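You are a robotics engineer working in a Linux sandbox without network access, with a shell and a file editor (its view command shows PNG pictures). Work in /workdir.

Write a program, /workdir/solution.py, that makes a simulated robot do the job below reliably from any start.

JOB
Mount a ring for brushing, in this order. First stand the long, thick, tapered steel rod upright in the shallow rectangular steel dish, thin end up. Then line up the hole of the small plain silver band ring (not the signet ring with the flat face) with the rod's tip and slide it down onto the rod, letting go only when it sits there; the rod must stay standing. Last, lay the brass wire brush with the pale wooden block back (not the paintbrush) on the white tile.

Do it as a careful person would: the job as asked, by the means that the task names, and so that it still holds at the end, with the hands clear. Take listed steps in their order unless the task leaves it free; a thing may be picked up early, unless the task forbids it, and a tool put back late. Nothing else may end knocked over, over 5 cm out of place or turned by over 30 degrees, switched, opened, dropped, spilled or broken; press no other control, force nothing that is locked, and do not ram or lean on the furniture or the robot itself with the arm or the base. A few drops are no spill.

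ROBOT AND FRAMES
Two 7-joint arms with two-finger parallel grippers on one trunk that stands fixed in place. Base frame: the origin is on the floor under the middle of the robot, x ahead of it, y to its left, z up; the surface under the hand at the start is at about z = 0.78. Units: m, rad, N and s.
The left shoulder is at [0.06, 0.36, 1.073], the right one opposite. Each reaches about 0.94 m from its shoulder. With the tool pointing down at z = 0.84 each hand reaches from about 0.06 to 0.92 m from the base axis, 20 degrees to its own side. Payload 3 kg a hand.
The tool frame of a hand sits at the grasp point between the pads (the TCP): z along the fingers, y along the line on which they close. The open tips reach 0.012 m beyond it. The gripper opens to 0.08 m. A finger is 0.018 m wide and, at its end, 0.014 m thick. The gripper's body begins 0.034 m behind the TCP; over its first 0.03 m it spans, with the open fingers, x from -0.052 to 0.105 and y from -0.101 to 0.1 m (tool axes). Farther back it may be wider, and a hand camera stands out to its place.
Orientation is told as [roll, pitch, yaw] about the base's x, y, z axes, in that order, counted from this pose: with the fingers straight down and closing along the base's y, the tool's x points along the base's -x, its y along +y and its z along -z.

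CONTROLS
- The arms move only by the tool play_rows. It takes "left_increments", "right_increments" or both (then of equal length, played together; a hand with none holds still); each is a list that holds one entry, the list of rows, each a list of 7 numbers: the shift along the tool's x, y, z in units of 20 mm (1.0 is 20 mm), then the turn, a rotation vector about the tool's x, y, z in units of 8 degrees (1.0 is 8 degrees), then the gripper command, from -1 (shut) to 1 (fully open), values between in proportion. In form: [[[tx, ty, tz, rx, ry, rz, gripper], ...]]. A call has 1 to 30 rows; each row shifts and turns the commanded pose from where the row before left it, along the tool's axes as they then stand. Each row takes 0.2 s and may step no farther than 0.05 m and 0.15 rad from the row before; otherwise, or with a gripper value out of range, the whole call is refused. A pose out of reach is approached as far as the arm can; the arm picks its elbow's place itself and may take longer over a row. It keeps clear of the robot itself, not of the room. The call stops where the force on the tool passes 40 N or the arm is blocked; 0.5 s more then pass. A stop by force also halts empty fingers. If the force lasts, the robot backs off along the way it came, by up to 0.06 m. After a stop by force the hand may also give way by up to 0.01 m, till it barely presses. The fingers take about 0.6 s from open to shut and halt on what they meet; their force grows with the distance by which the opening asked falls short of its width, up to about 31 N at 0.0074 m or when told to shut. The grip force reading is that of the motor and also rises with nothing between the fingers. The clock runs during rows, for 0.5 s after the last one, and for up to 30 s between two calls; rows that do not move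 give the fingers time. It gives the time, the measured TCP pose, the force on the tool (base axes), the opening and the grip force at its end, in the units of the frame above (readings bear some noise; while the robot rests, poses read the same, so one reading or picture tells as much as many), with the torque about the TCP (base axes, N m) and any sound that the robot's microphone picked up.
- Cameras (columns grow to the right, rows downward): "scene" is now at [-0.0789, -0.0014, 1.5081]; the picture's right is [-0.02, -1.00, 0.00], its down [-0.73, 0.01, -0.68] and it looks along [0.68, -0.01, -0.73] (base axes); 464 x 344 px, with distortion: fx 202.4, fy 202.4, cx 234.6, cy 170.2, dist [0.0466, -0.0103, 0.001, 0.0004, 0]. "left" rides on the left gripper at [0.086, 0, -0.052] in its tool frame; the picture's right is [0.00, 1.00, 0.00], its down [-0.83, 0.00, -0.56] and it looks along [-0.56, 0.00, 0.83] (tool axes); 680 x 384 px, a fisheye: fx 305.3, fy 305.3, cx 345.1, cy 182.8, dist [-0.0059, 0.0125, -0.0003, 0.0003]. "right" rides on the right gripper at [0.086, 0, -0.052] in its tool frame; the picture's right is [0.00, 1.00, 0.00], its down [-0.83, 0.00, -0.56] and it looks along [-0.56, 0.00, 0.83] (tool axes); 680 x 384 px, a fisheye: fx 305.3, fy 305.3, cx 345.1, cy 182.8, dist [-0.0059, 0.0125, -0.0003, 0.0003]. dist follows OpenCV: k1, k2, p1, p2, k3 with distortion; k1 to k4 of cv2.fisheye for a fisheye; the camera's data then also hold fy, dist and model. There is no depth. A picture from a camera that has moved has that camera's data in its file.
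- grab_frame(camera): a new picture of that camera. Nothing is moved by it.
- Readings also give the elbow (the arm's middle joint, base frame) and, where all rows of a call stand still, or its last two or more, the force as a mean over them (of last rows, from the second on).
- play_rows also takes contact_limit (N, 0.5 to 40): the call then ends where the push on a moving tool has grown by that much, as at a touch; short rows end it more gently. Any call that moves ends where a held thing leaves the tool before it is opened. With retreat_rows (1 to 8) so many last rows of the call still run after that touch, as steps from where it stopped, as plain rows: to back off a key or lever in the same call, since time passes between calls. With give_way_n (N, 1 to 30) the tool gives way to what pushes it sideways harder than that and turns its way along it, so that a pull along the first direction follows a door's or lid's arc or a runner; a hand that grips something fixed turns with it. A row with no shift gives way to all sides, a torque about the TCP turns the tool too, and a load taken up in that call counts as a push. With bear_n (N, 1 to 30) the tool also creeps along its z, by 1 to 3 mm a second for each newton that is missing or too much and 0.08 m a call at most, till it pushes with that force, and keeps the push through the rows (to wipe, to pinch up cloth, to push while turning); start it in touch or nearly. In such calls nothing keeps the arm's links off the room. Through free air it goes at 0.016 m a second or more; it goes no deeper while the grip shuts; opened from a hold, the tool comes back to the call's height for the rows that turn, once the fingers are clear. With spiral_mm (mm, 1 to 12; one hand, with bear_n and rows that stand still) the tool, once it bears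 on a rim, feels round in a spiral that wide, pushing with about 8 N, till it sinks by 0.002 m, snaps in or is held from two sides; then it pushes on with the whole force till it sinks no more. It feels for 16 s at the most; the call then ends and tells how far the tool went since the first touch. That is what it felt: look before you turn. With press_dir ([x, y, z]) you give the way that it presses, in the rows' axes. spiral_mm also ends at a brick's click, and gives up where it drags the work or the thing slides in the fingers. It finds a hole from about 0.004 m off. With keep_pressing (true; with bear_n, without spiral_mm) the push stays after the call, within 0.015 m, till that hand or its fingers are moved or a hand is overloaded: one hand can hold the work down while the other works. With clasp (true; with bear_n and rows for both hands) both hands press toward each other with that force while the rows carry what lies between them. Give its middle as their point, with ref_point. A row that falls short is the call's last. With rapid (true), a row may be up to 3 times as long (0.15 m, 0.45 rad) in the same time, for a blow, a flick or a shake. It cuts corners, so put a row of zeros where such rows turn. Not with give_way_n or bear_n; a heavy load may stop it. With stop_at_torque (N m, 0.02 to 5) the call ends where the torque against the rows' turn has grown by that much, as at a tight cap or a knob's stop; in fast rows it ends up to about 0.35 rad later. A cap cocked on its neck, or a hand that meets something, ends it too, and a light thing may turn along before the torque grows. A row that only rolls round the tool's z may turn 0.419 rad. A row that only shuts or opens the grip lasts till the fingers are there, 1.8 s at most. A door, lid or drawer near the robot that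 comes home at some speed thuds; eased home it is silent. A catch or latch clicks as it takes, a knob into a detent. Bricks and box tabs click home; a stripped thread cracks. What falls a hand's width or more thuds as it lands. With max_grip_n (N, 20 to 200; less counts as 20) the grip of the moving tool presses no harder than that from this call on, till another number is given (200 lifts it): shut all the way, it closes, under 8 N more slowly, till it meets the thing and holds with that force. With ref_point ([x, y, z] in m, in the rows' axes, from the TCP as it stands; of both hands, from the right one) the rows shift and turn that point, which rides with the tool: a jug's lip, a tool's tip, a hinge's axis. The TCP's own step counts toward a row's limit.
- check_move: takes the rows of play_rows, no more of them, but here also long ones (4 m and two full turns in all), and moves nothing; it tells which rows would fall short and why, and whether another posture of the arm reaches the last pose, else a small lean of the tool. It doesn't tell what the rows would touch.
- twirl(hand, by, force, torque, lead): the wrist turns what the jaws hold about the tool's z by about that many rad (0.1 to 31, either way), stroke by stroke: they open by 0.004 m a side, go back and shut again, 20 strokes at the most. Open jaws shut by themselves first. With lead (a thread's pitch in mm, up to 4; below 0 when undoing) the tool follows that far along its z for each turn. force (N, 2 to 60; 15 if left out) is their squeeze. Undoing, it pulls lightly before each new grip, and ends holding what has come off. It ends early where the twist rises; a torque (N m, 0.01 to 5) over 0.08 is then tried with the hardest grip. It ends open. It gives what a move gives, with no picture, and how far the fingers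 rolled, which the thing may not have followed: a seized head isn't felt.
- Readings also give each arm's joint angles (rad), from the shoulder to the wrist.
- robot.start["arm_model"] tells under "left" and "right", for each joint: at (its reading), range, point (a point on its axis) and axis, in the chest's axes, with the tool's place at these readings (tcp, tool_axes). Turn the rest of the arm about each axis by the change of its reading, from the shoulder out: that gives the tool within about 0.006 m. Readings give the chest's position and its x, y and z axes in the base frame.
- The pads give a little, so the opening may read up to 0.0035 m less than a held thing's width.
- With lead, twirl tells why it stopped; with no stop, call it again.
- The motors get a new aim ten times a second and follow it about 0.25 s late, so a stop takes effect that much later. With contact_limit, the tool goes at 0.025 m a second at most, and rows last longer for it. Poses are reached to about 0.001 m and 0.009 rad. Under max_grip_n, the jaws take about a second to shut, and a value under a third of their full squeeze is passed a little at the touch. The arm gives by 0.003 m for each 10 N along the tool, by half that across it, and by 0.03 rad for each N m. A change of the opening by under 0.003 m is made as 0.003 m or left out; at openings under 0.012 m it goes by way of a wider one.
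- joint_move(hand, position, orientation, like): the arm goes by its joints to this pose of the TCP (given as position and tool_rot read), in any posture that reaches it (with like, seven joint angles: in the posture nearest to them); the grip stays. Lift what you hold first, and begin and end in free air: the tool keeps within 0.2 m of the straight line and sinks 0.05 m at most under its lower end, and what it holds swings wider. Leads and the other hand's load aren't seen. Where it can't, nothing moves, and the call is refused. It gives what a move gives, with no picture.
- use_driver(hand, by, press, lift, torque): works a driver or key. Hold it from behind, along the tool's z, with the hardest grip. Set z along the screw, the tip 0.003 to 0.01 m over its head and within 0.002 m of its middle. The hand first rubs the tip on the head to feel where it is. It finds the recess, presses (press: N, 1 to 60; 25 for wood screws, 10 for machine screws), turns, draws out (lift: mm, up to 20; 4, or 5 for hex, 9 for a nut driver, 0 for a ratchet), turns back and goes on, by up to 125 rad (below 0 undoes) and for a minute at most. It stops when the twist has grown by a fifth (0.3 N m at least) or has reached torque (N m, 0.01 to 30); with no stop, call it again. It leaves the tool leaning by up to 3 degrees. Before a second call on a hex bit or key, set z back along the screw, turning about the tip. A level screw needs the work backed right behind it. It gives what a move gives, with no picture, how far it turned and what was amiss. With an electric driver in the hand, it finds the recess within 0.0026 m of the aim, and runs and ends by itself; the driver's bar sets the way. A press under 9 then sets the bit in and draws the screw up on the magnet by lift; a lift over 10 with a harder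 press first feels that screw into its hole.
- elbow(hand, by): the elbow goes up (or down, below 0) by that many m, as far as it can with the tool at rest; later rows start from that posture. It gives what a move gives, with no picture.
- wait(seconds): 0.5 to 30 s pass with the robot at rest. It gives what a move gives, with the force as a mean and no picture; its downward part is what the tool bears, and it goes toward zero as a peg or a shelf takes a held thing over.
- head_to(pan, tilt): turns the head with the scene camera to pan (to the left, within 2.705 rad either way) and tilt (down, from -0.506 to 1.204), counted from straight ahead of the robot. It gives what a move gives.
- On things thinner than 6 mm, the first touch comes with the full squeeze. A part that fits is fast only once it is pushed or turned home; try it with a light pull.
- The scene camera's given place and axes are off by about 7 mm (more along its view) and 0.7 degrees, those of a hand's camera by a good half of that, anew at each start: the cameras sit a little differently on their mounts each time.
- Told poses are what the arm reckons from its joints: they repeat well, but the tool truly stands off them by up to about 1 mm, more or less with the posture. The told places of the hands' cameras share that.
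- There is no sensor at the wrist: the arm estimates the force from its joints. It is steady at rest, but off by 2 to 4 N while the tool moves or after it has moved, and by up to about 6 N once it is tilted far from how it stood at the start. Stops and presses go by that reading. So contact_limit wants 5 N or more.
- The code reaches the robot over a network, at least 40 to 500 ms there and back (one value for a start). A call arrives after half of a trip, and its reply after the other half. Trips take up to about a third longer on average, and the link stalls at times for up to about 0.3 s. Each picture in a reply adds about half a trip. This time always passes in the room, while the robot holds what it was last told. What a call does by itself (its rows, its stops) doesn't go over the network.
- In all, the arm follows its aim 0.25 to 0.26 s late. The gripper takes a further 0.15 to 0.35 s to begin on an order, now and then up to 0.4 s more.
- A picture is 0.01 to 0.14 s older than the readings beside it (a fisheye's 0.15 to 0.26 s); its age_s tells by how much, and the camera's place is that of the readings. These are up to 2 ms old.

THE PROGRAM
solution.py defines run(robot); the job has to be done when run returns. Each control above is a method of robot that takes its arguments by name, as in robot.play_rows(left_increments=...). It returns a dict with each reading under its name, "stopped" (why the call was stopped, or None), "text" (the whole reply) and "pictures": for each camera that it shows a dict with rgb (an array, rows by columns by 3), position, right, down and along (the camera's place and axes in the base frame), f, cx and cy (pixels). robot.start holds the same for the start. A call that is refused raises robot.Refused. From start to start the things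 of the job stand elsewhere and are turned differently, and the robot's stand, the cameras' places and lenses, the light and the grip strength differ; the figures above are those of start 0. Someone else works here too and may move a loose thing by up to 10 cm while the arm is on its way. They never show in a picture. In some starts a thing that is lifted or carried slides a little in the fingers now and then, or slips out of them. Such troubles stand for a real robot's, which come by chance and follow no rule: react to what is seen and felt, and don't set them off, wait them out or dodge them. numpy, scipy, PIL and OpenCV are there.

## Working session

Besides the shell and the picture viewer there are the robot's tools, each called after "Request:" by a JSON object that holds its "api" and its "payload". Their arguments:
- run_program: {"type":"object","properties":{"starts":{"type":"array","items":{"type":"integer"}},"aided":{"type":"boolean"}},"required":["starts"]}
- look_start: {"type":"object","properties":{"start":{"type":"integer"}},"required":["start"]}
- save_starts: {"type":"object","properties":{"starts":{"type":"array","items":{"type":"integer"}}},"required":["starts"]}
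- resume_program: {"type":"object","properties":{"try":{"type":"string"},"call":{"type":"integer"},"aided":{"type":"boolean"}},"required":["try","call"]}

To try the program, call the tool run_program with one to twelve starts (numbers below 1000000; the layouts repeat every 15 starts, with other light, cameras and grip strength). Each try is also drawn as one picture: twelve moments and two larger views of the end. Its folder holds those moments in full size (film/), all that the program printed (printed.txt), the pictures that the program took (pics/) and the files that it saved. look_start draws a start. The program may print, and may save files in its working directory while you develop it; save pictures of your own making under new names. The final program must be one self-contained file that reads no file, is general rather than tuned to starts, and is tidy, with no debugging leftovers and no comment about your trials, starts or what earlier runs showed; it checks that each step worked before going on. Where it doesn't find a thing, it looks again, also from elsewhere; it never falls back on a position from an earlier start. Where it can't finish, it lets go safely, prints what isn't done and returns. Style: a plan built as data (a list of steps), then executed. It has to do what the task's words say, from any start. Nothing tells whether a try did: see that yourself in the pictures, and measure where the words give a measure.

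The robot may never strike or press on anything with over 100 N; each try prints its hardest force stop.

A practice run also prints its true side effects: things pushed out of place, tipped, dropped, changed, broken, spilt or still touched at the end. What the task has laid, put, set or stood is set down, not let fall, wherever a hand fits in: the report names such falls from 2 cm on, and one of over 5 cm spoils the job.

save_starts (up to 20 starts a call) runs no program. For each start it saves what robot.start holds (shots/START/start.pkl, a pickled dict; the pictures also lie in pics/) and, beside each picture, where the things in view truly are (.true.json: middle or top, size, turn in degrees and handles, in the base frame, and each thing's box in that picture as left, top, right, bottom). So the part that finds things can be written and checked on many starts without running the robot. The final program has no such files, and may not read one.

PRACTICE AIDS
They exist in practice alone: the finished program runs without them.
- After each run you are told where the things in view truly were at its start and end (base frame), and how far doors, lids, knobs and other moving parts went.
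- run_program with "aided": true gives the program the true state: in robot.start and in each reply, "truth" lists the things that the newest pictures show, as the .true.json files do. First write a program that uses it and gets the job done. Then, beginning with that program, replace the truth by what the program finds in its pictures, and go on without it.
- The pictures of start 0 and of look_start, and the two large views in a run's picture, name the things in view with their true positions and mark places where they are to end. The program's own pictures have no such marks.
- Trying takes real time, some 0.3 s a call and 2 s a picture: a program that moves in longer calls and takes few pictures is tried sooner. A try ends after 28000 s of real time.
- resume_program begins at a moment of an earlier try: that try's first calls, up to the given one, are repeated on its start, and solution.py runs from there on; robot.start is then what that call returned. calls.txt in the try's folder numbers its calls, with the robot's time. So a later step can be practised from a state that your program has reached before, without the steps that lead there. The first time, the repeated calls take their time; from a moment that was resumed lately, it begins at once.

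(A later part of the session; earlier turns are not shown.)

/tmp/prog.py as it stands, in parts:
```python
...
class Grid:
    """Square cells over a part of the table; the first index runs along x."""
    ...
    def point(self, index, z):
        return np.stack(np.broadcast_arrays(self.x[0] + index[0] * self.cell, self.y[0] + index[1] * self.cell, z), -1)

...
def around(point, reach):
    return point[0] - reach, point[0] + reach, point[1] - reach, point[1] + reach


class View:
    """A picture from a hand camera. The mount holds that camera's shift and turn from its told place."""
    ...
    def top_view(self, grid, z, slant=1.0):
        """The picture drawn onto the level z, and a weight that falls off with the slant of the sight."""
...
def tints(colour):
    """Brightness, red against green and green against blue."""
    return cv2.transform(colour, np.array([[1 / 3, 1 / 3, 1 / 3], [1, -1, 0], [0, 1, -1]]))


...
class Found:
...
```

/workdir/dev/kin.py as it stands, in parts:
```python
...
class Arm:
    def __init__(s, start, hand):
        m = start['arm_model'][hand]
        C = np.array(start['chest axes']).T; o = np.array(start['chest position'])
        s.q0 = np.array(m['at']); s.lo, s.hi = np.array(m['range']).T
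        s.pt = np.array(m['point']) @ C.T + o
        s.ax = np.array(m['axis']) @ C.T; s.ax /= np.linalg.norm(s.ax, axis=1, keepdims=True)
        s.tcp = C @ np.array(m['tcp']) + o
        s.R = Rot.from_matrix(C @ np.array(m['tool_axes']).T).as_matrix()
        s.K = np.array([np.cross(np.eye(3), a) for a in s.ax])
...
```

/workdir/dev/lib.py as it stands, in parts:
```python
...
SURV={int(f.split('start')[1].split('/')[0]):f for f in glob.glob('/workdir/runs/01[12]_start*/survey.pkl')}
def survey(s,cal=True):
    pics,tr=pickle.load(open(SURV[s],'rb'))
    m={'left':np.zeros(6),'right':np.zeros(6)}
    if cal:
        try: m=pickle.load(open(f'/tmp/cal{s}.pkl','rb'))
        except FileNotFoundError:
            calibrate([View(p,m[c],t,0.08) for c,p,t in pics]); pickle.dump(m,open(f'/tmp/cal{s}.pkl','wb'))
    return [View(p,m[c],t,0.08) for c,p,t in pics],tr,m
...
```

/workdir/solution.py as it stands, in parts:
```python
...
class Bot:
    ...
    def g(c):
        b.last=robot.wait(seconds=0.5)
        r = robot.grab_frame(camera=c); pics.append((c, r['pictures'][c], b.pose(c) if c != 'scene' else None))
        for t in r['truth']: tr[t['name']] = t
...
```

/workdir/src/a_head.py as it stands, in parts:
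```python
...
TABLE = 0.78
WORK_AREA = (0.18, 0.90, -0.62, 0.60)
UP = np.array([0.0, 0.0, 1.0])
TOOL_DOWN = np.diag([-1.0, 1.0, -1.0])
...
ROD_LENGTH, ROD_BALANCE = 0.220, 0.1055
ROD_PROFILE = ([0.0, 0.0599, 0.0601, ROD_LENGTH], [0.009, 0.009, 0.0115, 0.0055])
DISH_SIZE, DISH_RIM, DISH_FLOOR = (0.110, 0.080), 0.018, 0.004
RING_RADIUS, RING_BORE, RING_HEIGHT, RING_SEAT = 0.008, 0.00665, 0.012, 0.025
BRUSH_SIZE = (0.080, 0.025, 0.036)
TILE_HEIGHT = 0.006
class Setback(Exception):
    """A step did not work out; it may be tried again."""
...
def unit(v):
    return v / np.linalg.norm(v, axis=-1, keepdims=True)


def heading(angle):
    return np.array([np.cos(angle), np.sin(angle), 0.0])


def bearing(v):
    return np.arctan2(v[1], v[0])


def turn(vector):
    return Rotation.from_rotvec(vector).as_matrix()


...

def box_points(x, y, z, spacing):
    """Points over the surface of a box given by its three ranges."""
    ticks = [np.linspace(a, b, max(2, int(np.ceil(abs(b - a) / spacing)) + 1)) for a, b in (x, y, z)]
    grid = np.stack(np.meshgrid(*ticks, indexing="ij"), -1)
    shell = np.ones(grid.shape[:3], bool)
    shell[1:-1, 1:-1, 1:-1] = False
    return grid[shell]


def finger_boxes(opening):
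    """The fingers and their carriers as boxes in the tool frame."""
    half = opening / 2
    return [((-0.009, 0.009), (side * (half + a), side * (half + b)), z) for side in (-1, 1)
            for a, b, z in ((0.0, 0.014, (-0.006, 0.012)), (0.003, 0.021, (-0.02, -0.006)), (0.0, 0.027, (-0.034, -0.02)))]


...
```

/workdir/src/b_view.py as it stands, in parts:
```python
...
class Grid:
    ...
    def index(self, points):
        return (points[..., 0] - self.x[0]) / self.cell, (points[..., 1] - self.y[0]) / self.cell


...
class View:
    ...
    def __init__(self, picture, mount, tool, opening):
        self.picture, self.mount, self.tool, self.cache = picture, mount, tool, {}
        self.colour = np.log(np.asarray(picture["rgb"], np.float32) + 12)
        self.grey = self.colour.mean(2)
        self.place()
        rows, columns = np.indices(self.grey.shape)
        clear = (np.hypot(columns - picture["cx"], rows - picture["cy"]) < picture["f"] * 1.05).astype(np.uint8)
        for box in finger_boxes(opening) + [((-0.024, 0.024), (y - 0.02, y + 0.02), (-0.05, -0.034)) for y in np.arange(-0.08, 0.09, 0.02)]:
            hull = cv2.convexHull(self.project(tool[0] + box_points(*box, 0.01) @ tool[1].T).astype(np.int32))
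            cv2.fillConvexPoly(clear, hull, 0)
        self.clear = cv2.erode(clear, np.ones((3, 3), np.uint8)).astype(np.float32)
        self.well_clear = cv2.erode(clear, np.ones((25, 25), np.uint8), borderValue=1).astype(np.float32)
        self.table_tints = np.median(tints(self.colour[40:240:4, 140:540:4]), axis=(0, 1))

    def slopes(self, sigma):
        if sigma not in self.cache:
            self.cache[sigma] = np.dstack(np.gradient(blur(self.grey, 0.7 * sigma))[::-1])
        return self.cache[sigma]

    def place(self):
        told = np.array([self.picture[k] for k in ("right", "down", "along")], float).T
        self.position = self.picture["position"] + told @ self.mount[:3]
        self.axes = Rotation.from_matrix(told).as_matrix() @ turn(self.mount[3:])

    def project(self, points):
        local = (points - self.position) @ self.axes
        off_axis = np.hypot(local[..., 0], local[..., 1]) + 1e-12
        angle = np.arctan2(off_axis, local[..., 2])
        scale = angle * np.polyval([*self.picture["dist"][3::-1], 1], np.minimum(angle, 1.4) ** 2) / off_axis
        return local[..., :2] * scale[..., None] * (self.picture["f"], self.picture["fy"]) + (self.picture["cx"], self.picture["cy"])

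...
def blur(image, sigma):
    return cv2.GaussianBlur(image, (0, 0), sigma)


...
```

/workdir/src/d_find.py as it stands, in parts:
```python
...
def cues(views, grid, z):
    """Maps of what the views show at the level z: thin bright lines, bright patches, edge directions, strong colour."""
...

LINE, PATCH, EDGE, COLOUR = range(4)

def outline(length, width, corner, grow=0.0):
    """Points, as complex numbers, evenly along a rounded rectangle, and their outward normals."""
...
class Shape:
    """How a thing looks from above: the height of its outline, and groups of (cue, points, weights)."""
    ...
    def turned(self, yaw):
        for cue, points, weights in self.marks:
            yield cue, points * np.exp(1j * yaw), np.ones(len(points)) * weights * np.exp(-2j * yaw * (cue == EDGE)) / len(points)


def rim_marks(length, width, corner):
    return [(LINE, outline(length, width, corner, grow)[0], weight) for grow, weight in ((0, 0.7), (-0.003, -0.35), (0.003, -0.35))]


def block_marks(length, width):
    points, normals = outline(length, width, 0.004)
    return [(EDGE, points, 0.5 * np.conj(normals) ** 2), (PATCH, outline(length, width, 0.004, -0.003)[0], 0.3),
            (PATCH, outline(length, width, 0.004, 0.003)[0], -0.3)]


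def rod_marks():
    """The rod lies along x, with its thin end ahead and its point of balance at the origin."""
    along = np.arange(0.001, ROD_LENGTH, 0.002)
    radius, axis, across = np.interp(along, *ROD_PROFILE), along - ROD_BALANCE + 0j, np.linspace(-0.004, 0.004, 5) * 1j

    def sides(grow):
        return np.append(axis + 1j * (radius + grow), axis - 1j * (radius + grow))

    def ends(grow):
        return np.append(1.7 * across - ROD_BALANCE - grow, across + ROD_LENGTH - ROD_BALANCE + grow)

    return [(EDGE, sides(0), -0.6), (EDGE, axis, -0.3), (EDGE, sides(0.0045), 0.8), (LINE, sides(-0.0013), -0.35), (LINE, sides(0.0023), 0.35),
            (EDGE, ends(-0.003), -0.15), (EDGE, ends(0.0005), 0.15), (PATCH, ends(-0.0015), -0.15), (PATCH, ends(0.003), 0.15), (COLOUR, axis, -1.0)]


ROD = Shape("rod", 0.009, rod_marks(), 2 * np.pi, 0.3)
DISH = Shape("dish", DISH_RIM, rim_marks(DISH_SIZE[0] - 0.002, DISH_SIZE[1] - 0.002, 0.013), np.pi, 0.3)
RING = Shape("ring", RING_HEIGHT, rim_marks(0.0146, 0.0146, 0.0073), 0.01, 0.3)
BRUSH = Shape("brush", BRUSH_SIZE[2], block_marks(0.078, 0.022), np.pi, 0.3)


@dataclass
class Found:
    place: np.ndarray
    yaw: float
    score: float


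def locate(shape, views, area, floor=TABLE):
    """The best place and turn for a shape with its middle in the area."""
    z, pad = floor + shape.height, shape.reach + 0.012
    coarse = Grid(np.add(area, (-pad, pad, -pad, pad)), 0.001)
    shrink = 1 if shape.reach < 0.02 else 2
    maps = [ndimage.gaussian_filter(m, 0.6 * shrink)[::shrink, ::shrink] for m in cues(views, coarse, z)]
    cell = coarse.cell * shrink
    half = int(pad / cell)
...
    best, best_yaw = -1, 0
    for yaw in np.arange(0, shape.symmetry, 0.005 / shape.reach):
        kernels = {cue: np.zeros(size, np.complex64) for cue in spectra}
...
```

View /tmp/m.png

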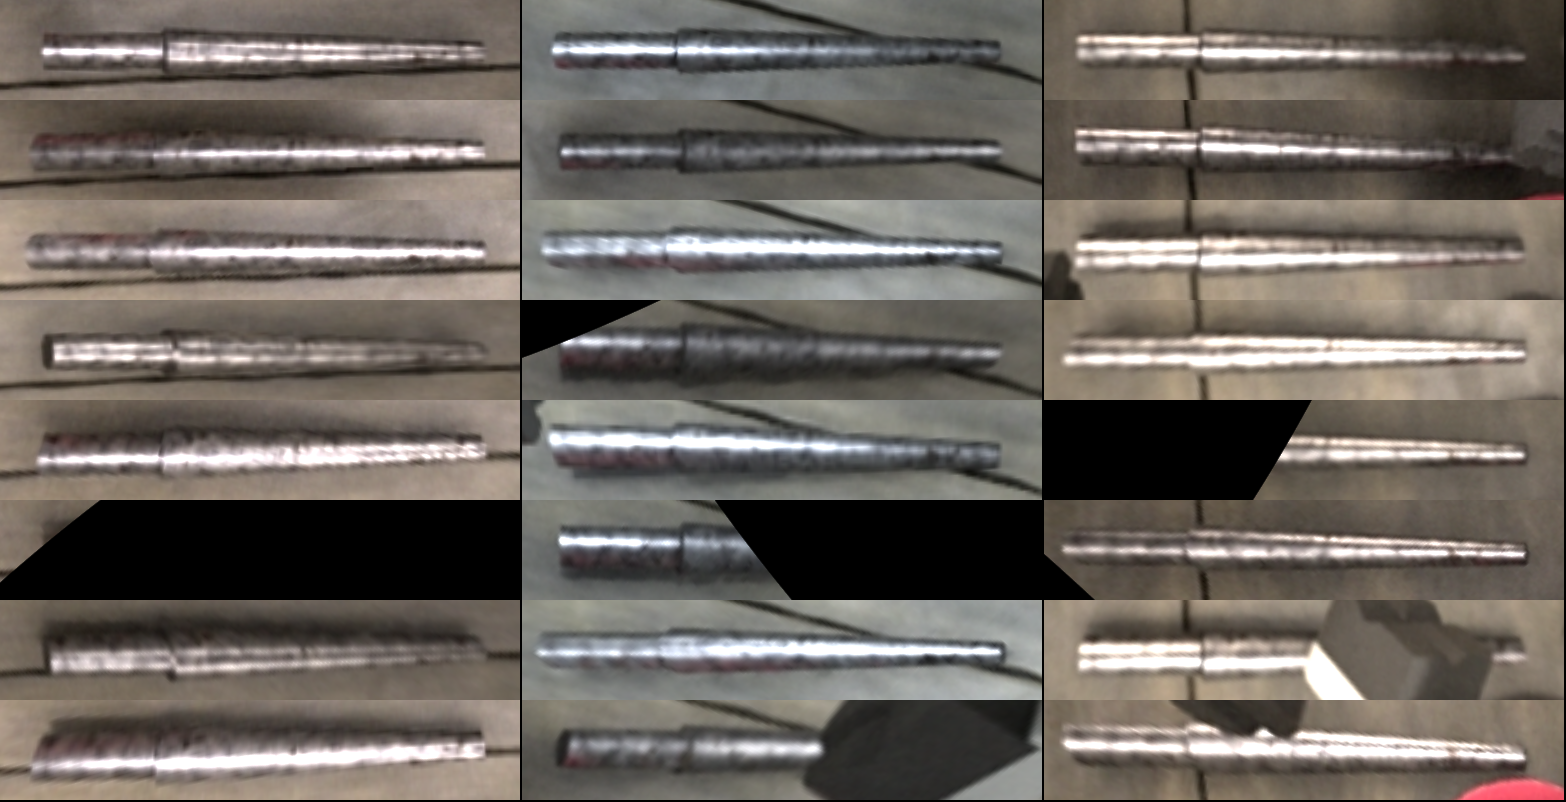

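```bash
cd /workdir; cat > src/e_fit.py <<'E'


# ---------------------------------------------------------------- measuring the rod and the ring in space

def dot(a, b):
    return (a * b).sum(-1, keepdims=True)


def brightness_across(view, points, outward, offsets):
    """The picture's brightness some pixels outward from each point of an outline, and which points are in sight."""
    pixels = view.project(points)
    normal = unit(view.project(points + 2e-4 * outward) - pixels)
    values = [cv2.remap(view.smooth, np.float32(pixels + offset * normal), None, cv2.INTER_LINEAR) for offset in offsets]
    return np.array(values), cv2.remap(view.clear, np.float32(pixels), None, cv2.INTER_LINEAR)


def outline_strength(view, points, outward, run, scale):
    """For each run of points along an outline: how surely a body ends there, and how much of the run is in sight."""
    values, seen = brightness_across(view, points, outward, scale * np.array([-1.0, 1.0, 3.0, 5.0]))
    runs = (len(points), -1, run)
    steps = ((values[1::2] - values[::2]) * seen).reshape(2, *runs).mean(-1)
    sure = steps ** 2 / (steps ** 2 + 0.12 ** 2)
    return sure[0] - 0.5 * sure[1], seen.reshape(runs).mean(-1)


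def rod_outline(view, base, axis, span):
    """The two sides and the two ends of the rod as a view sees them, for many guesses of its base and axis."""
    base, axis = base[:, None], axis[:, None]
    along = np.linspace(*span, 56)[:, None]
    radius = np.interp(along, *ROD_PROFILE)
    sight = base - view.position
    away = sight - axis * dot(sight, axis)
    sine = np.minimum(radius / np.linalg.norm(away, axis=-1, keepdims=True), 0.9)
    away = unit(away)
    side = np.cross(axis, away)
    outward = [way * side * np.sqrt(1 - sine ** 2) - away * sine for way in (1, -1)]
    points = [base + along * axis + radius * out for out in outward]
    arc = np.linspace(-0.9, 0.9, 8)[:, None]
    for end, way in ((0.0, -1), (ROD_LENGTH, 1)):
        radial = side * np.sin(arc) - away * np.cos(arc) * np.sign(way * (dot(sight, axis) + end))
        points.append(base + end * axis + np.interp(end, *ROD_PROFILE) * radial)
        outward.append(radial + way * axis * np.cos(arc))
    return np.concatenate(points, 1), np.concatenate(outward, 1)


def rod_score(views, base, axis, span=(0.0, ROD_LENGTH), scale=1.0):
    """How well the rod's outline fits the views, for many guesses of its base and axis."""
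    shares = np.append(np.ones(28), np.repeat([2.0 * (span[0] == 0), 2.0 * (span[1] == ROD_LENGTH)], 2))
    total, weights = 0.0, 0.0
    for view in views:
        strength, seen = outline_strength(view, *rod_outline(view, base, axis, span), 4, scale)
        total, weights = total + (strength * seen) @ shares, weights + seen.mean(0) @ shares
    return total / (weights + 2.0)


def lying_rod(place, yaw):
    """The base and axis of a rod that lies on its cone."""
    axis = unit(heading(yaw) - 0.0375 * UP)
    return place - ROD_BALANCE * axis, axis


def fit_lying_rod(views, guess):
    """Fits the rod's outline near a guess, trying its thin end either way."""
    views = sorted(views, key=lambda view: np.linalg.norm(view.position - guess.place))[:8]
    fits = []
    for yaw in (guess.yaw, guess.yaw + np.pi):
        def pose(x):
            return guess.place + x[..., :1] * heading(yaw) + x[..., 1:2] * heading(yaw + np.pi / 2), yaw + x[..., 2]

        best, score = search(lambda x: rod_score(views, *lying_rod(*pose(x))), np.zeros(3), [0.02, 0.004, 0.05])
        fits.append(Found(*pose(best), score))
    return fits
E
python3 - <<'E'
s=open('src/b_view.py').read()
a=s.index("    def slopes"); b=s.index("    def place"); s=s[:a]+s[b:]
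s=s.replace("self.picture, self.mount, self.tool, self.cache = picture, mount, tool, {}","self.picture, self.mount, self.tool = picture, mount, tool")
s=s.replace("        self.grey = self.colour.mean(2)\n","        self.smooth = blur(self.colour.mean(2), 0.6)\n").replace("self.grey.shape","self.smooth.shape")
open('src/b_view.py','w').write(s)
s=open('src/a_head.py').read()
s=s.replace("return np.array([np.cos(angle), np.sin(angle), 0.0])","return np.stack([np.cos(angle), np.sin(angle), np.zeros_like(angle)], -1)")
s=s.replace("def box_points",'''def search(score, start, spread, rounds=12, count=240):
    """The best of a population of guesses that is bred from its best members; score() rates many guesses at once."""
    random = np.random.default_rng(0)
    pool = start + np.array(spread) * random.uniform(-1, 1, (3 * count, len(start)))
    for _ in range(rounds):
        values = score(pool)
        best = pool[np.argsort(-values)[:count // 10]]
        a, b, c = best[random.integers(len(best), size=(3, count))]
        pool = np.vstack([best, a + (b - c) * random.uniform(0, 0.9, a.shape)])
    return best[0], values.max()


def box_points''')
open('src/a_head.py','w').write(s)
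E
cat > /tmp/t.py <<'E'
import sys; sys.path.insert(0,'/workdir/dev')
from lib import *
for s in sorted(SURV):
    V,tr,m=survey(s); t=tr['ring mandrel']; yaw=np.radians(t['yaw'])+np.pi; c=np.array(t['centre'])-0.0045*heading(yaw); c[2]=0.7898
    t0=time.time(); F=fit_lying_rod(V,Found(c+[.002,.002,0],yaw+0.02,0)); out=f'{s} '
    for f in F: out+=' %s %.1f s%.3f |'%((turn(-yaw*UP)@(f.place-c)*1000)[:2].round(1),np.degrees(f.yaw-yaw),f.score)
    for p,y in (([0.38,-0.34,.7898],np.pi/2),([0.454,0.199,.7898],np.pi/2),([0.672,0.3,.7898],np.pi/2)):
        out+=' %.2f'%max(f.score for f in fit_lying_rod(V,Found(np.array(p),y,0)))
    print(out,round(time.time()-t0))
E
python3 /tmp/t.py
```

```text
15  [-0.8 -1.5] -0.5 s0.585 | [7.6 1.4] 179.0 s0.438 | 0.37 0.50 0.28 7
16  [-0.9  0.1] 0.0 s0.583 | [ 3.  -2.3] 180.5 s0.411 | 0.31 0.50 0.35 7
17  [-1.2  1.3] 0.4 s0.574 | [5.9 0.1] 178.9 s0.434 | 0.35 0.51 0.36 7
18  [-1.8  1.3] 1.0 s0.527 | [7.2 5. ] 182.5 s0.429 | 0.30 0.45 0.32 7
19  [0.2 0.4] -0.3 s0.627 | [7.4 6.1] 180.7 s0.430 | 0.34 0.48 0.32 7
20  [0.1 0. ] 0.4 s0.563 | [9.1 3.5] 182.3 s0.400 | 0.32 0.51 0.34 8
21  [2.7 6.2] -1.2 s0.506 | [10.1  0.4] 181.8 s0.465 | 0.35 0.48 0.34 8
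22  [ 0.2 -0.4] -0.4 s0.605 | [ 6.1 -1.1] 181.7 s0.447 | 0.33 0.49 0.34 8
23  [-0.6  0.3] 0.4 s0.694 | [ 7.9 -0.3] 176.7 s0.455 | 0.32 0.49 0.36 7
24  [ 1.  -0.1] -0.0 s0.615 | [8.3 1.6] 179.4 s0.427 | 0.35 0.47 0.33 7
25  [-0.8  0.2] 0.2 s0.513 | [8.4 0.4] 182.2 s0.415 | 0.36 0.50 0.29 8
26  [-1.4  0.5] -0.1 s0.581 | [ 8.8 -0.2] 182.6 s0.451 | 0.31 0.52 0.39 8
29  [ 0.3 -0.4] -0.5 s0.558 | [10.1 -4.4] 178.8 s0.455 | 0.36 0.48 0.32 8
```

```bash
cd /workdir; grep -h -o "stopped in row[^[]*" runs/010_start7/log.txt runs/009_start7/log.txt | sort | uniq -c | cut -c1-260; python3 - <<'E'
s=open('src/d_find.py').read()
a=s.index("def rod_marks"); 
s=s[:a]+'''def rod_marks():
    """The rod lies along x, with its thin end ahead and its point of balance at the origin."""
    along = np.arange(0.001, ROD_LENGTH, 0.002)
    radius, axis = np.interp(along, *ROD_PROFILE), along - ROD_BALANCE + 0j

    def sides(grow):
        return np.append(axis + 1j * (radius + grow), axis - 1j * (radius + grow))

    beyond = np.append(axis[:8] - 0.022, axis[-8:] + 0.022)
    return [(EDGE, sides(-0.002), -0.6), (EDGE, sides(0.006), 0.5), (COLOUR, axis, -1.0), (RAISED, axis, 0.7), (RAISED, sides(0.012), -0.7),
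            (RAISED, beyond, -0.15)]


ROD = Shape("rod", 0.0098, rod_marks(), np.pi, 0.45)
DISH = Shape("dish", DISH_RIM, rim_marks(DISH_SIZE[0] - 0.002, DISH_SIZE[1] - 0.002, 0.013), np.pi, 0.55)
RING = Shape("ring", RING_HEIGHT, rim_marks(0.0146, 0.0146, 0.0073), 0.01, 0.72)
BRUSH = Shape("brush", BRUSH_SIZE[2], block_marks(0.078, 0.022), np.pi, 0.7)


@dataclass
class Found:
    place: np.ndarray
    yaw: float
    score: float


def candidates(shape, views, area, terrain=None, count=3):
    """The likeliest places and turns for a shape with its middle in the area, roughly."""
    z, pad = TABLE + shape.height, shape.reach + 0.012
    grid = Grid(np.add(area, (-pad, pad, -pad, pad)), 0.001)
    shrink = 1 if shape.reach < 0.02 else 2
    maps = cues(views, grid, z)
    if terrain:
        maps.append(np.interp(terrain.height(grid.point(np.indices(grid.shape), z)), [0.005, 0.009, 0.026, 0.032], [0, 1, 1, 0]))
    maps = [ndimage.gaussian_filter(m, 0.6 * shrink)[::shrink, ::shrink] for m in maps]
    cell = grid.cell * shrink
    half = int(pad / cell)
    size = [cv2.getOptimalDFTSize(n) for n in maps[0].shape]
    spectra = {cue: np.conj(fft.fft2(np.conj(maps[cue]), size)) for cue, _, _ in shape.marks}
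    best, best_yaw = -9, 0
    for yaw in np.arange(0, shape.symmetry, 0.005 / shape.reach):
        kernels = {cue: np.zeros(size, np.complex64) for cue in spectra}
        for cue, points, weights in shape.turned(yaw):
            np.add.at(kernels[cue], (np.rint(points.real / cell).astype(int), np.rint(points.imag / cell).astype(int)), weights)
        score = fft.fft2(sum(spectra[cue] * fft.fft2(kernels[cue]) for cue in spectra)).real / np.prod(size)
        score = score[half:maps[0].shape[0] - half, half:maps[0].shape[1] - half]
        best, best_yaw = np.maximum(best, score), np.where(score > best, yaw, best_yaw)
    peaks = sorted(map(tuple, np.argwhere(best == ndimage.maximum_filter(best, int(max(0.015, shape.reach) / cell)))), key=lambda p: -best[p])
    return [Found(grid.point((np.array(peak) + half) * shrink, z), best_yaw[peak], best[peak]) for peak in peaks[:count]]


def refine(shape, views, guess):
    grid = Grid(around(guess.place, shape.reach + 0.015), 0.0005)
    maps = cues(views, grid, guess.place[2])

    def score(x):
        total = 0
        for cue, points, weights in shape.turned(x[:, 2:]):
            index = grid.index(np.stack([points.real + x[:, :1], points.imag + x[:, 1:2]], -1))
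            total = total + (ndimage.map_coordinates(maps[cue], index, order=1) * weights).real.sum(1)
        return total

    best, value = search(score, np.append(guess.place[:2], guess.yaw), [0.003, 0.003, 0.005 / shape.reach], 8, 80)
    return Found(np.append(best[:2], guess.place[2]), best[2], value)


def locate(shape, views, area, leniency=1.0):
    """The shape's place and turn in the area, or None if it does not show there."""
    found = max((refine(shape, views, guess) for guess in candidates(shape, views, area)), key=lambda f: f.score)
    return found if found.score > shape.least_score * leniency else None


def find_tile(views, dish):
    """The tile is the large white patch that is not the dish. Returns where it is, and its shape for later looks."""
    grid = Grid(WORK_AREA, 0.001)
    total, weights = 0, 0
    for view in views:
        colour, weight = view.top_view(grid, TABLE + TILE_HEIGHT, 0.8)
        light, red, yellow = cv2.split(tints(colour) - view.table_tints)
        total, weights = total + weight * ((light > 0.3) & (np.abs(red) < 0.12) & (yellow < 0.08)), weights + weight
    white = np.uint8(total > 0.5 * weights + 0.05)
    if dish:
        cv2.circle(white, np.int32(grid.index(dish.place))[::-1].tolist(), 65, 0, -1)
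    patches, _ = cv2.findContours(cv2.morphologyEx(white, cv2.MORPH_OPEN, np.ones((7, 7))), cv2.RETR_EXTERNAL, cv2.CHAIN_APPROX_NONE)
    hulls = [cv2.convexHull(p) for p in patches if 3000 < cv2.contourArea(p) < 15000 and cv2.contourArea(p) > 0.6 * cv2.contourArea(cv2.convexHull(p))]
    if not hulls:
        return None, None
    hull = max(hulls, key=cv2.contourArea)
    moments = cv2.moments(hull)
    place = grid.point((moments["m01"] / moments["m00"], moments["m10"] / moments["m00"]), TABLE + TILE_HEIGHT)
    corners = grid.point(cv2.boxPoints(cv2.minAreaRect(hull))[:, ::-1].T, 0)
    yaw = bearing(max(corners[1] - corners[0], corners[2] - corners[1], key=np.linalg.norm))
    corners = (grid.point(cv2.approxPolyDP(hull, 2, True)[:, 0, ::-1].T, 0) - place)[:, :2] @ [1, 1j] * np.exp(-1j * yaw)
    points, normals = [], []
    for a, b in zip(corners, np.roll(corners, 1)):
        normal = 1j * (b - a) / abs(b - a)
        points += list(np.linspace(a, b, int(abs(b - a) / 0.002) + 1))
        normals += [normal * np.sign((a / normal).real)] * (len(points) - len(normals))
    return Found(place, yaw, 1.0), Shape("tile", TILE_HEIGHT, patch_marks(np.array(points), np.array(normals)), 2 * np.pi, 0.6)
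'''
s=s.replace("LINE, PATCH, EDGE, COLOUR = range(4)","LINE, PATCH, EDGE, COLOUR, RAISED = range(5)")
a=s.index("def block_marks"); b=s.index("def rod_marks")
s=s[:a]+'''def patch_marks(points, normals):
    return [(EDGE, points, 0.5 * np.conj(normals) ** 2), (PATCH, points - 0.003 * normals, 0.3), (PATCH, points + 0.003 * normals, -0.3)]


'''+s[b:]
s=s.replace("block_marks(0.078, 0.022)","patch_marks(*outline(0.078, 0.022, 0.003))")
s=s.replace("np.ones(len(points)) * weights * np.exp(-2j * yaw * (cue == EDGE)) / len(points)","weights * np.exp(-2j * yaw * (cue == EDGE)) * np.full(len(points), 1 / len(points))")
open('src/d_find.py','w').write(s)
s=open('src/e_fit.py').read()
s=s.replace("        fits.append(Found(*pose(best), score))\n    return fits\n","""        fits.append(Found(*pose(best), score))
    return max(fits, key=lambda fit: fit.score)


def find_lying_rod(views, terrain):
    fits = [(guess.score, fit_lying_rod(views, guess)) for guess in candidates(ROD, views, WORK_AREA, terrain, 2) if guess.score > 0.35]
    found = max(fits, key=lambda pair: pair[0] + pair[1].score)[1] if fits else None
    return found if found and found.score > ROD.least_score else None
""")
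open('src/e_fit.py','w').write(s)
E
cat > src/f_arm.py <<'E'


# ---------------------------------------------------------------- reach and clearance

class Terrain:
    """The heights of what stands on the table. Beyond its sides, where nothing is seen, they count as tall."""
    grid = Grid(WORK_AREA, 0.002)

    def __init__(self, heights):
        self.heights, self.widened = heights, {}

    def height(self, points, margin=0.0):
        """The greatest height within the margin of each point."""
        if margin not in self.widened:
            disc = cv2.getStructuringElement(cv2.MORPH_ELLIPSE, (2 * round(margin / self.grid.cell) + 1,) * 2)
            self.widened[margin] = np.pad(np.pad(cv2.dilate(self.heights, disc), ((1, 1), (0, 0))), ((0, 0), (1, 1)), constant_values=TALLEST)
        index = [np.clip(np.rint(i).astype(int) + 1, 0, n + 1) for i, n in zip(self.grid.index(points), self.grid.shape)]
        return self.widened[margin][tuple(index)]

    def room(self, points, margin):
        """How far the lowest of each set of points is above the things around it."""
        return (points[..., 2] - TABLE - self.height(points, margin)).min(-1)

    def painted(self, start, end, radius, height):
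        """A copy in which a round-ended stroke has this height."""
        heights = self.heights.copy()
        ends = [np.int32(np.rint(self.grid.index(point)))[::-1].tolist() for point in (start, end)]
        cv2.line(heights, *ends, height, round(2 * radius / self.grid.cell))
        return Terrain(heights)


def finger_points(opening):
    return np.vstack([box_points(*box, 0.005) for box in finger_boxes(opening)])


BODY_POINTS = np.vstack([box_points(*box, 0.012) for box in (
    ((-0.024, 0.024), (-0.101, 0.101), (-0.09, -0.034)), ((-0.052, -0.024), (-0.02, 0.02), (-0.085, -0.047)),
    ((0.024, 0.1), (-0.02, 0.02), (-0.075, -0.05)), ((0.1, 0.115), (-0.02, 0.02), (-0.085, -0.066)), ((-0.04, 0.04), (-0.04, 0.04), (-0.16, -0.09)))])


def placed(points, position, axes):
    """Tool-frame points in the base frame, for one pose or many."""
    return position[..., None, :] + points @ np.swapaxes(axes, -1, -2)


class Arm:
    """The kinematics of one arm, for many postures at once."""
    SEEDS = np.array([[0.3 - swivel, 0.3, swivel, 2.0, q5, 0.9, q7] for swivel in (0.0, -0.7, 0.7) for q5 in (-1.3, 0.0, 1.3) for q7 in (-2.8, -0.8, 1.2)
                      if swivel == 0 or q5 == 0])

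    def __init__(self, start, side):
        model, chest, origin = start["arm_model"][side], np.array(start["chest axes"]).T, np.array(start["chest position"])
        self.rest = np.array(model["at"])
        self.low, self.high = np.array(model["range"]).T
        self.pivots = np.array(model["point"]) @ chest.T + origin
        self.axes = unit(np.array(model["axis"]) @ chest.T)
        self.tcp = chest @ model["tcp"] + origin
        self.tool = Rotation.from_matrix(chest @ np.array(model["tool_axes"]).T).as_matrix()
        self.columns = np.array([np.array(start["arm_model"][s]["point"][0]) @ chest.T + origin for s in SIDES] + [origin - (0.1, 0, 0)])

    def forward(self, joints):
        """The tool's position and axes, and each joint's pivot and axis."""
        rotation, shift = np.tile(np.eye(3), (len(joints), 1, 1)), np.zeros((len(joints), 3))
        pivots, axes = np.zeros((2, len(joints), 7, 3))
        for i, (pivot, axis) in enumerate(zip(self.pivots, self.axes)):
            pivots[:, i], axes[:, i] = rotation @ pivot + shift, rotation @ axis
            rotation = rotation @ turn((joints[:, i:i + 1] - self.rest[i]) * axis)
            shift = pivots[:, i] - rotation @ pivot
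        return rotation @ self.tcp + shift, rotation @ self.tool, pivots, axes

    def solve(self, position, axes, seeds, rounds=40):
        """Postures near the seeds that reach the poses (the positions alone, without axes), and which of them do."""
        joints, low, high = np.array(seeds, float), self.low + 0.08, self.high - 0.08
        for _ in range(rounds):
            at, tool, pivots, spins = self.forward(joints)
            error, slopes = position - at, np.cross(spins, at[:, None] - pivots)
            if axes is not None:
                error = np.hstack([error, 0.3 * Rotation.from_matrix(axes @ np.swapaxes(tool, 1, 2)).as_rotvec()])
                slopes = np.concatenate([slopes, 0.3 * spins], 2)
            for _ in range(2):
                square = np.swapaxes(slopes, 1, 2) @ slopes + 4e-4 * np.eye(error.shape[1])
                change = (slopes @ np.linalg.solve(square, error[..., None]))[..., 0]
                slopes = slopes * ~((joints <= low) & (change < 0) | (joints >= high) & (change > 0))[..., None]
            joints = np.clip(joints + change / np.maximum(1, np.abs(change).max(1, keepdims=True) / 0.35), low, high)
        return joints, np.linalg.norm(error, axis=1) < 0.001

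    def room(self, joints, terrain):
        """How far the forearm and wrist keep above the things on the table, and from the robot's own columns."""
        _, tool, pivots, _ = self.forward(joints)
        spine = [pivots[:, 3] + share * (pivots[:, 4] - pivots[:, 3]) for share in np.linspace(0, 1, 7)]
        spine = np.stack(spine + [pivots[:, 6] + offset * tool[..., 2] for offset in (0.0, -0.05, -0.1, -0.15)], 1)
        apart = np.linalg.norm((spine[:, 6:, None] - self.columns)[..., :2], axis=-1).min((1, 2))
        return np.minimum(terrain.room(spine, 0.08) - 0.06, apart - 0.16)

    def ease(self, joints):
        """How comfortable postures are: away from limits, from the stretched arm and the aligned wrist, with the elbow up."""
        slack = np.minimum(joints - self.low, self.high - joints).min(1)
        elbow = self.forward(joints)[2][:, 3, 2] - self.pivots[0, 2]
        return 2 * (np.minimum(slack, 0.45) + np.minimum(joints[:, 3] - 0.45, 0.6) / 2 + np.minimum(np.abs(joints[:, 5]), 0.4) + np.minimum(elbow, 0.25)) - 2.8


def crowding(terrain, position, axes, opening):
    """How deep the hand at these poses comes into the things around, with nearness counted in part."""
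    fingers, body = placed(finger_points(opening), position, axes), placed(BODY_POINTS, position, axes)
    depths = [np.maximum(0, np.maximum(-terrain.room(fingers, margin), lift - terrain.room(body, 2 * margin)))
              for margin, lift in ((0.0, 0.001), (0.002, 0.003), (0.004, 0.005), (0.008, 0.008))]
    return np.tensordot([0.5, 0.25, 0.15, 0.1], depths, 1), depths[0]


@dataclass
class Route:
    """Poses that a hand passes on straight lines, from a posture that it travels to."""
    poses: list
    merit: float = 0.0
    detail: object = None
    hand: object = None
    posture: np.ndarray = None


def best_route(hand, routes, terrain, opening):
    """The route, with its posture, that is clearest and easiest for the hand; None if it can follow none."""
    positions, axes = (np.array([[pose[k] for pose in route.poses] for route in routes]) for k in (0, 1))
    nearness, depth = (values.max(1) for values in crowding(terrain, positions, axes, opening))
    seeds = np.vstack([hand.arm.SEEDS, hand.joints])
    which = np.repeat(np.flatnonzero(depth < 0.007), len(seeds))
    if not len(which):
        return None
    joints = np.tile(seeds, (len(which) // len(seeds), 1))
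    merit = np.array([route.merit for route in routes])[which] - 600 * nearness[which]
    ease = np.full(len(which), np.inf)
    for k in range(positions.shape[1]):
        moved, reached = hand.arm.solve(positions[which, k], axes[which, k], joints, 15 if k else 40)
        if k == 0:
            first = joints = moved
        room = hand.arm.room(moved, terrain)
        keep = reached & (room > 0) & (np.abs(moved - joints).max(1) < 0.8)
        ease = np.minimum(ease, hand.arm.ease(moved) + 20 * np.minimum(room - 0.04, 0))
        which, first, joints, merit, ease = (values[keep] for values in (which, first, moved, merit, ease))
        if not len(which):
            return None
    merit = merit + ease - 0.03 * np.abs(first - hand.joints).sum(1)
    best = merit.argmax()
    return Route(routes[which[best]].poses, merit[best], routes[which[best]].detail, hand, first[best])
E
cat > src/g_hand.py <<'E'


# ---------------------------------------------------------------- moving a hand

class Hand:
    """One arm with its gripper and camera. Rows count from the pose last asked for, which is kept as the aim."""

    def __init__(self, robot, side):
        self.robot, self.side, self.arm = robot, side, Arm(robot.start, side)
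        self.mount, self.opening, self.load = np.zeros(6), 0.08, None
        self.note(robot.start)
        self.aim = self.pose

    def note(self, reply):
        self.pose = np.array(reply[f"{self.side}_position"]), Rotation.from_euler("xyz", reply[f"{self.side}_tool_rot"]).as_matrix() @ TOOL_DOWN
        self.joints, self.width = np.array(reply[f"{self.side}_joint angles"]), reply[f"{self.side}_gripper_width"]

    def settle_up(self, reply, may_touch=False):
        """Takes in the reply to a move; tells whether a touch ended it, and raises if anything else went wrong."""
        self.note(reply)
        astray = np.linalg.norm(self.pose[0] - self.aim[0]) > 0.005 or Rotation.from_matrix(self.pose[1].T @ self.aim[1]).magnitude() > 0.05
        if reply["stopped"] or astray:
            self.aim = self.pose
        if self.load is not None and self.width < 0.006:
            self.load = None
            raise Setback("the thing slipped out of the fingers")
        if reply["stopped"] and may_touch:
            return True
        if reply["stopped"] or astray:
            raise Setback(reply["stopped"] or "the hand fell short of its aim")
        return False

    def play(self, rows, **options):
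        rows = [[*map(float, row), self.opening / 0.04 - 1] for row in rows]
        return self.robot.play_rows(**{f"{self.side}_increments": [rows]}, **options)

    def move(self, position, axes=None, step=0.025, touch=None):
        """Goes on a straight line; with touch (N), it stops at a contact and tells so."""
        start, start_axes = self.aim
        spin = np.zeros(3) if axes is None else Rotation.from_matrix(start_axes.T @ axes).as_rotvec()
        count = int(max(1, np.ceil(np.linalg.norm(position - start) / step), np.ceil(np.linalg.norm(spin) / 0.08)))
        rows = [np.append((position - start) @ start_axes @ turn(spin * i / count) / 0.02, spin / np.radians(8)) / count for i in range(count)]
        for first in range(0, count, 30):
            share = min(1, (first + 30) / count)
            self.aim = start + share * (position - start), start_axes @ turn(spin * share)
            if self.settle_up(self.play(rows[first:first + 30], **({"contact_limit": touch} if touch else {})), bool(touch)):
                return True
        return False

    def shift(self, offset, **options):
        return self.move(self.aim[0] + offset, **options)

    def grip(self, opening):
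        self.opening = opening
        if opening > 0:
            self.load = None
        self.settle_up(self.play([np.zeros(6)] * 2))

    def look(self):
        self.settle_up(self.robot.wait(seconds=0.5))
        return View(self.robot.grab_frame(camera=self.side)["pictures"][self.side], self.mount, self.pose, self.width)

    def path_to(self, posture, terrain):
        """The lowest clear way to a posture: the level to rise to, and the postures to pass at that level."""
        ends = np.array([self.joints, posture])
        positions, axes = self.arm.forward(ends)[:2]
        points = np.vstack([BODY_POINTS, finger_points(self.opening)[::3]] + ([] if self.load is None else [self.load]))
        for level in positions[:, 2].max() + np.arange(0, 0.36, 0.03):
            raised_ends = np.column_stack([positions[:, :2], [level, level]])
            (start, end), reached = self.arm.solve(raised_ends, axes, ends)
            shares = np.linspace(0, 1, int(np.abs(end - start).max() / 0.7) + 2)[:, None]
            stops, passed = self.arm.solve(raised_ends[0] + shares * (raised_ends[1] - raised_ends[0]), None, start + shares * (end - start))
            fine = np.vstack([np.linspace(a, b, 12) for a, b in zip(stops, stops[1:])])
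            at, tool = self.arm.forward(fine)[:2]
            if reached.all() and passed.all() and terrain.room(placed(points, at, tool), 0.03).min() > 0.025 and self.arm.room(fine, terrain).min() > 0:
                return level, stops[1:]
        raise Setback("there is no clear way for the arm")

    def travel(self, route, terrain):
        """Goes up, across by the joints, and down to the route's first pose."""
        level, stops = self.path_to(route.posture, terrain)
        if level > self.pose[0][2] + 0.005:
            self.move(np.append(self.aim[0][:2], level))
        for joints, position, axes in zip(stops, *self.arm.forward(stops)[:2]):
            self.aim = position, axes
            self.settle_up(self.robot.joint_move(hand=self.side, position=position.tolist(), like=joints.tolist(),
                                                 orientation=Rotation.from_matrix(axes @ TOOL_DOWN).as_euler("xyz").tolist()))
        self.move(*route.poses[0])
E
sed -i 's/^UP = np.array/TALLEST = 0.17\nSIDES = {"right": -1, "left": 1}\nUP = np.array/; /^PALM_BOX/d' src/a_head.py
cat > /tmp/t.py <<'E'
import sys; sys.path.insert(0,'/workdir/dev')
from lib import *
import os
for s in sorted(SURV):
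    V,tr,m=survey(s); t=tr['ring mandrel']; yaw=np.radians(t['yaw'])+np.pi; c=np.array(t['centre'])-0.0045*heading(yaw); c[2]=0.7898
    T=Terrain(heights(s)); t0=time.time(); C=candidates(ROD,V,WORK_AREA,T,3); f=find_lying_rod(V,T)
    d=locate(DISH,V,WORK_AREA); tl,sh=find_tile(V,d); r=refine(sh,V,tl)
    print(s,[round(g.score,2) for g in C],C[1].place[:2].round(2),(turn(-yaw*UP)@(f.place-c)*1000)[:2].round(1),round(np.degrees(f.yaw-yaw)%360),round(f.score,2),'tile',tl.place[:2].round(3),round(np.degrees(tl.yaw)),round(r.score,2),round(time.time()-t0))
E
python3 /tmp/t.py
```

```text
      1 stopped in row 4 (right hand): the held thing left the tool; the commanded pose is now the measured one 
      1 stopped in row 5 (right hand): the force on the tool changed by as much as was asked; the commanded pose now lies on the row's line, as far along as the tool got 
      1 stopped in row 6 (right hand): the held thing left the tool; the commanded pose is now the measured one 
      1 stopped in row 8 (right hand): the force on the tool changed by as much as was asked; the commanded pose now lies on the row's line, as far along as the tool got 
15 [np.float64(0.76), np.float64(0.52), np.float64(0.38)] [ 0.54 -0.48] [-0.9 -1.5] 359 0.59 tile [0.3   0.146] 4 1.03 16
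16 [np.float64(0.76), np.float64(0.67), np.float64(0.44)] [ 0.53 -0.48] [-0.8  0.4] 0 0.64 tile [0.299 0.147] 4 1.04 16
17 [np.float64(0.87), np.float64(0.6), np.float64(0.41)] [ 0.52 -0.48] [-1.2  1.3] 0 0.57 tile [0.299 0.147] 4 1.03 16
18 [np.float64(0.94), np.float64(0.68), np.float64(0.42)] [ 0.52 -0.47] [-1.8  1.3] 1 0.53 tile [0.298 0.147] 4 1.0 17
19 [np.float64(0.81), np.float64(0.6), np.float64(0.4)] [ 0.55 -0.48] [0.2 0.4] 360 0.63 tile [0.299 0.148] 3 1.02 16
20 [np.float64(0.71), np.float64(0.55), np.float64(0.42)] [ 0.51 -0.48] [0.1 0. ] 0 0.56 tile [0.299 0.147] 4 1.01 15
21 [np.float64(0.73), np.float64(0.67), np.float64(0.45)] [ 0.53 -0.48] [2.7 6.2] 359 0.51 tile [0.3   0.146] 4 1.04 15
22 [np.float64(0.77), np.float64(0.5), np.float64(0.45)] [ 0.53 -0.48] [ 0.2 -0.4] 360 0.6 tile [0.298 0.147] 4 1.03 15
23 [np.float64(0.79), np.float64(0.58), np.float64(0.37)] [ 0.51 -0.47] [-0.7  0.4] 0 0.66 tile [0.298 0.147] 4 1.01 14
24 [np.float64(0.8), np.float64(0.61), np.float64(0.43)] [ 0.53 -0.48] [ 1.  -0.1] 360 0.62 tile [0.299 0.147] 4 1.02 16
25 [np.float64(0.81), np.float64(0.64), np.float64(0.44)] [ 0.53 -0.47] [-1.1  0.2] 0 0.52 tile [0.298 0.146] 4 1.0 15
26 [np.float64(0.77), np.float64(0.69), np.float64(0.35)] [ 0.52 -0.48] [-1.4  0.5] 360 0.58 tile [0.299 0.146] 4 1.03 15
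29 [np.float64(0.72), np.float64(0.52), np.float64(0.43)] [ 0.53 -0.48] [ 0.4 -0.3] 360 0.56 tile [0.299 0.146] 4 1.03 15
```

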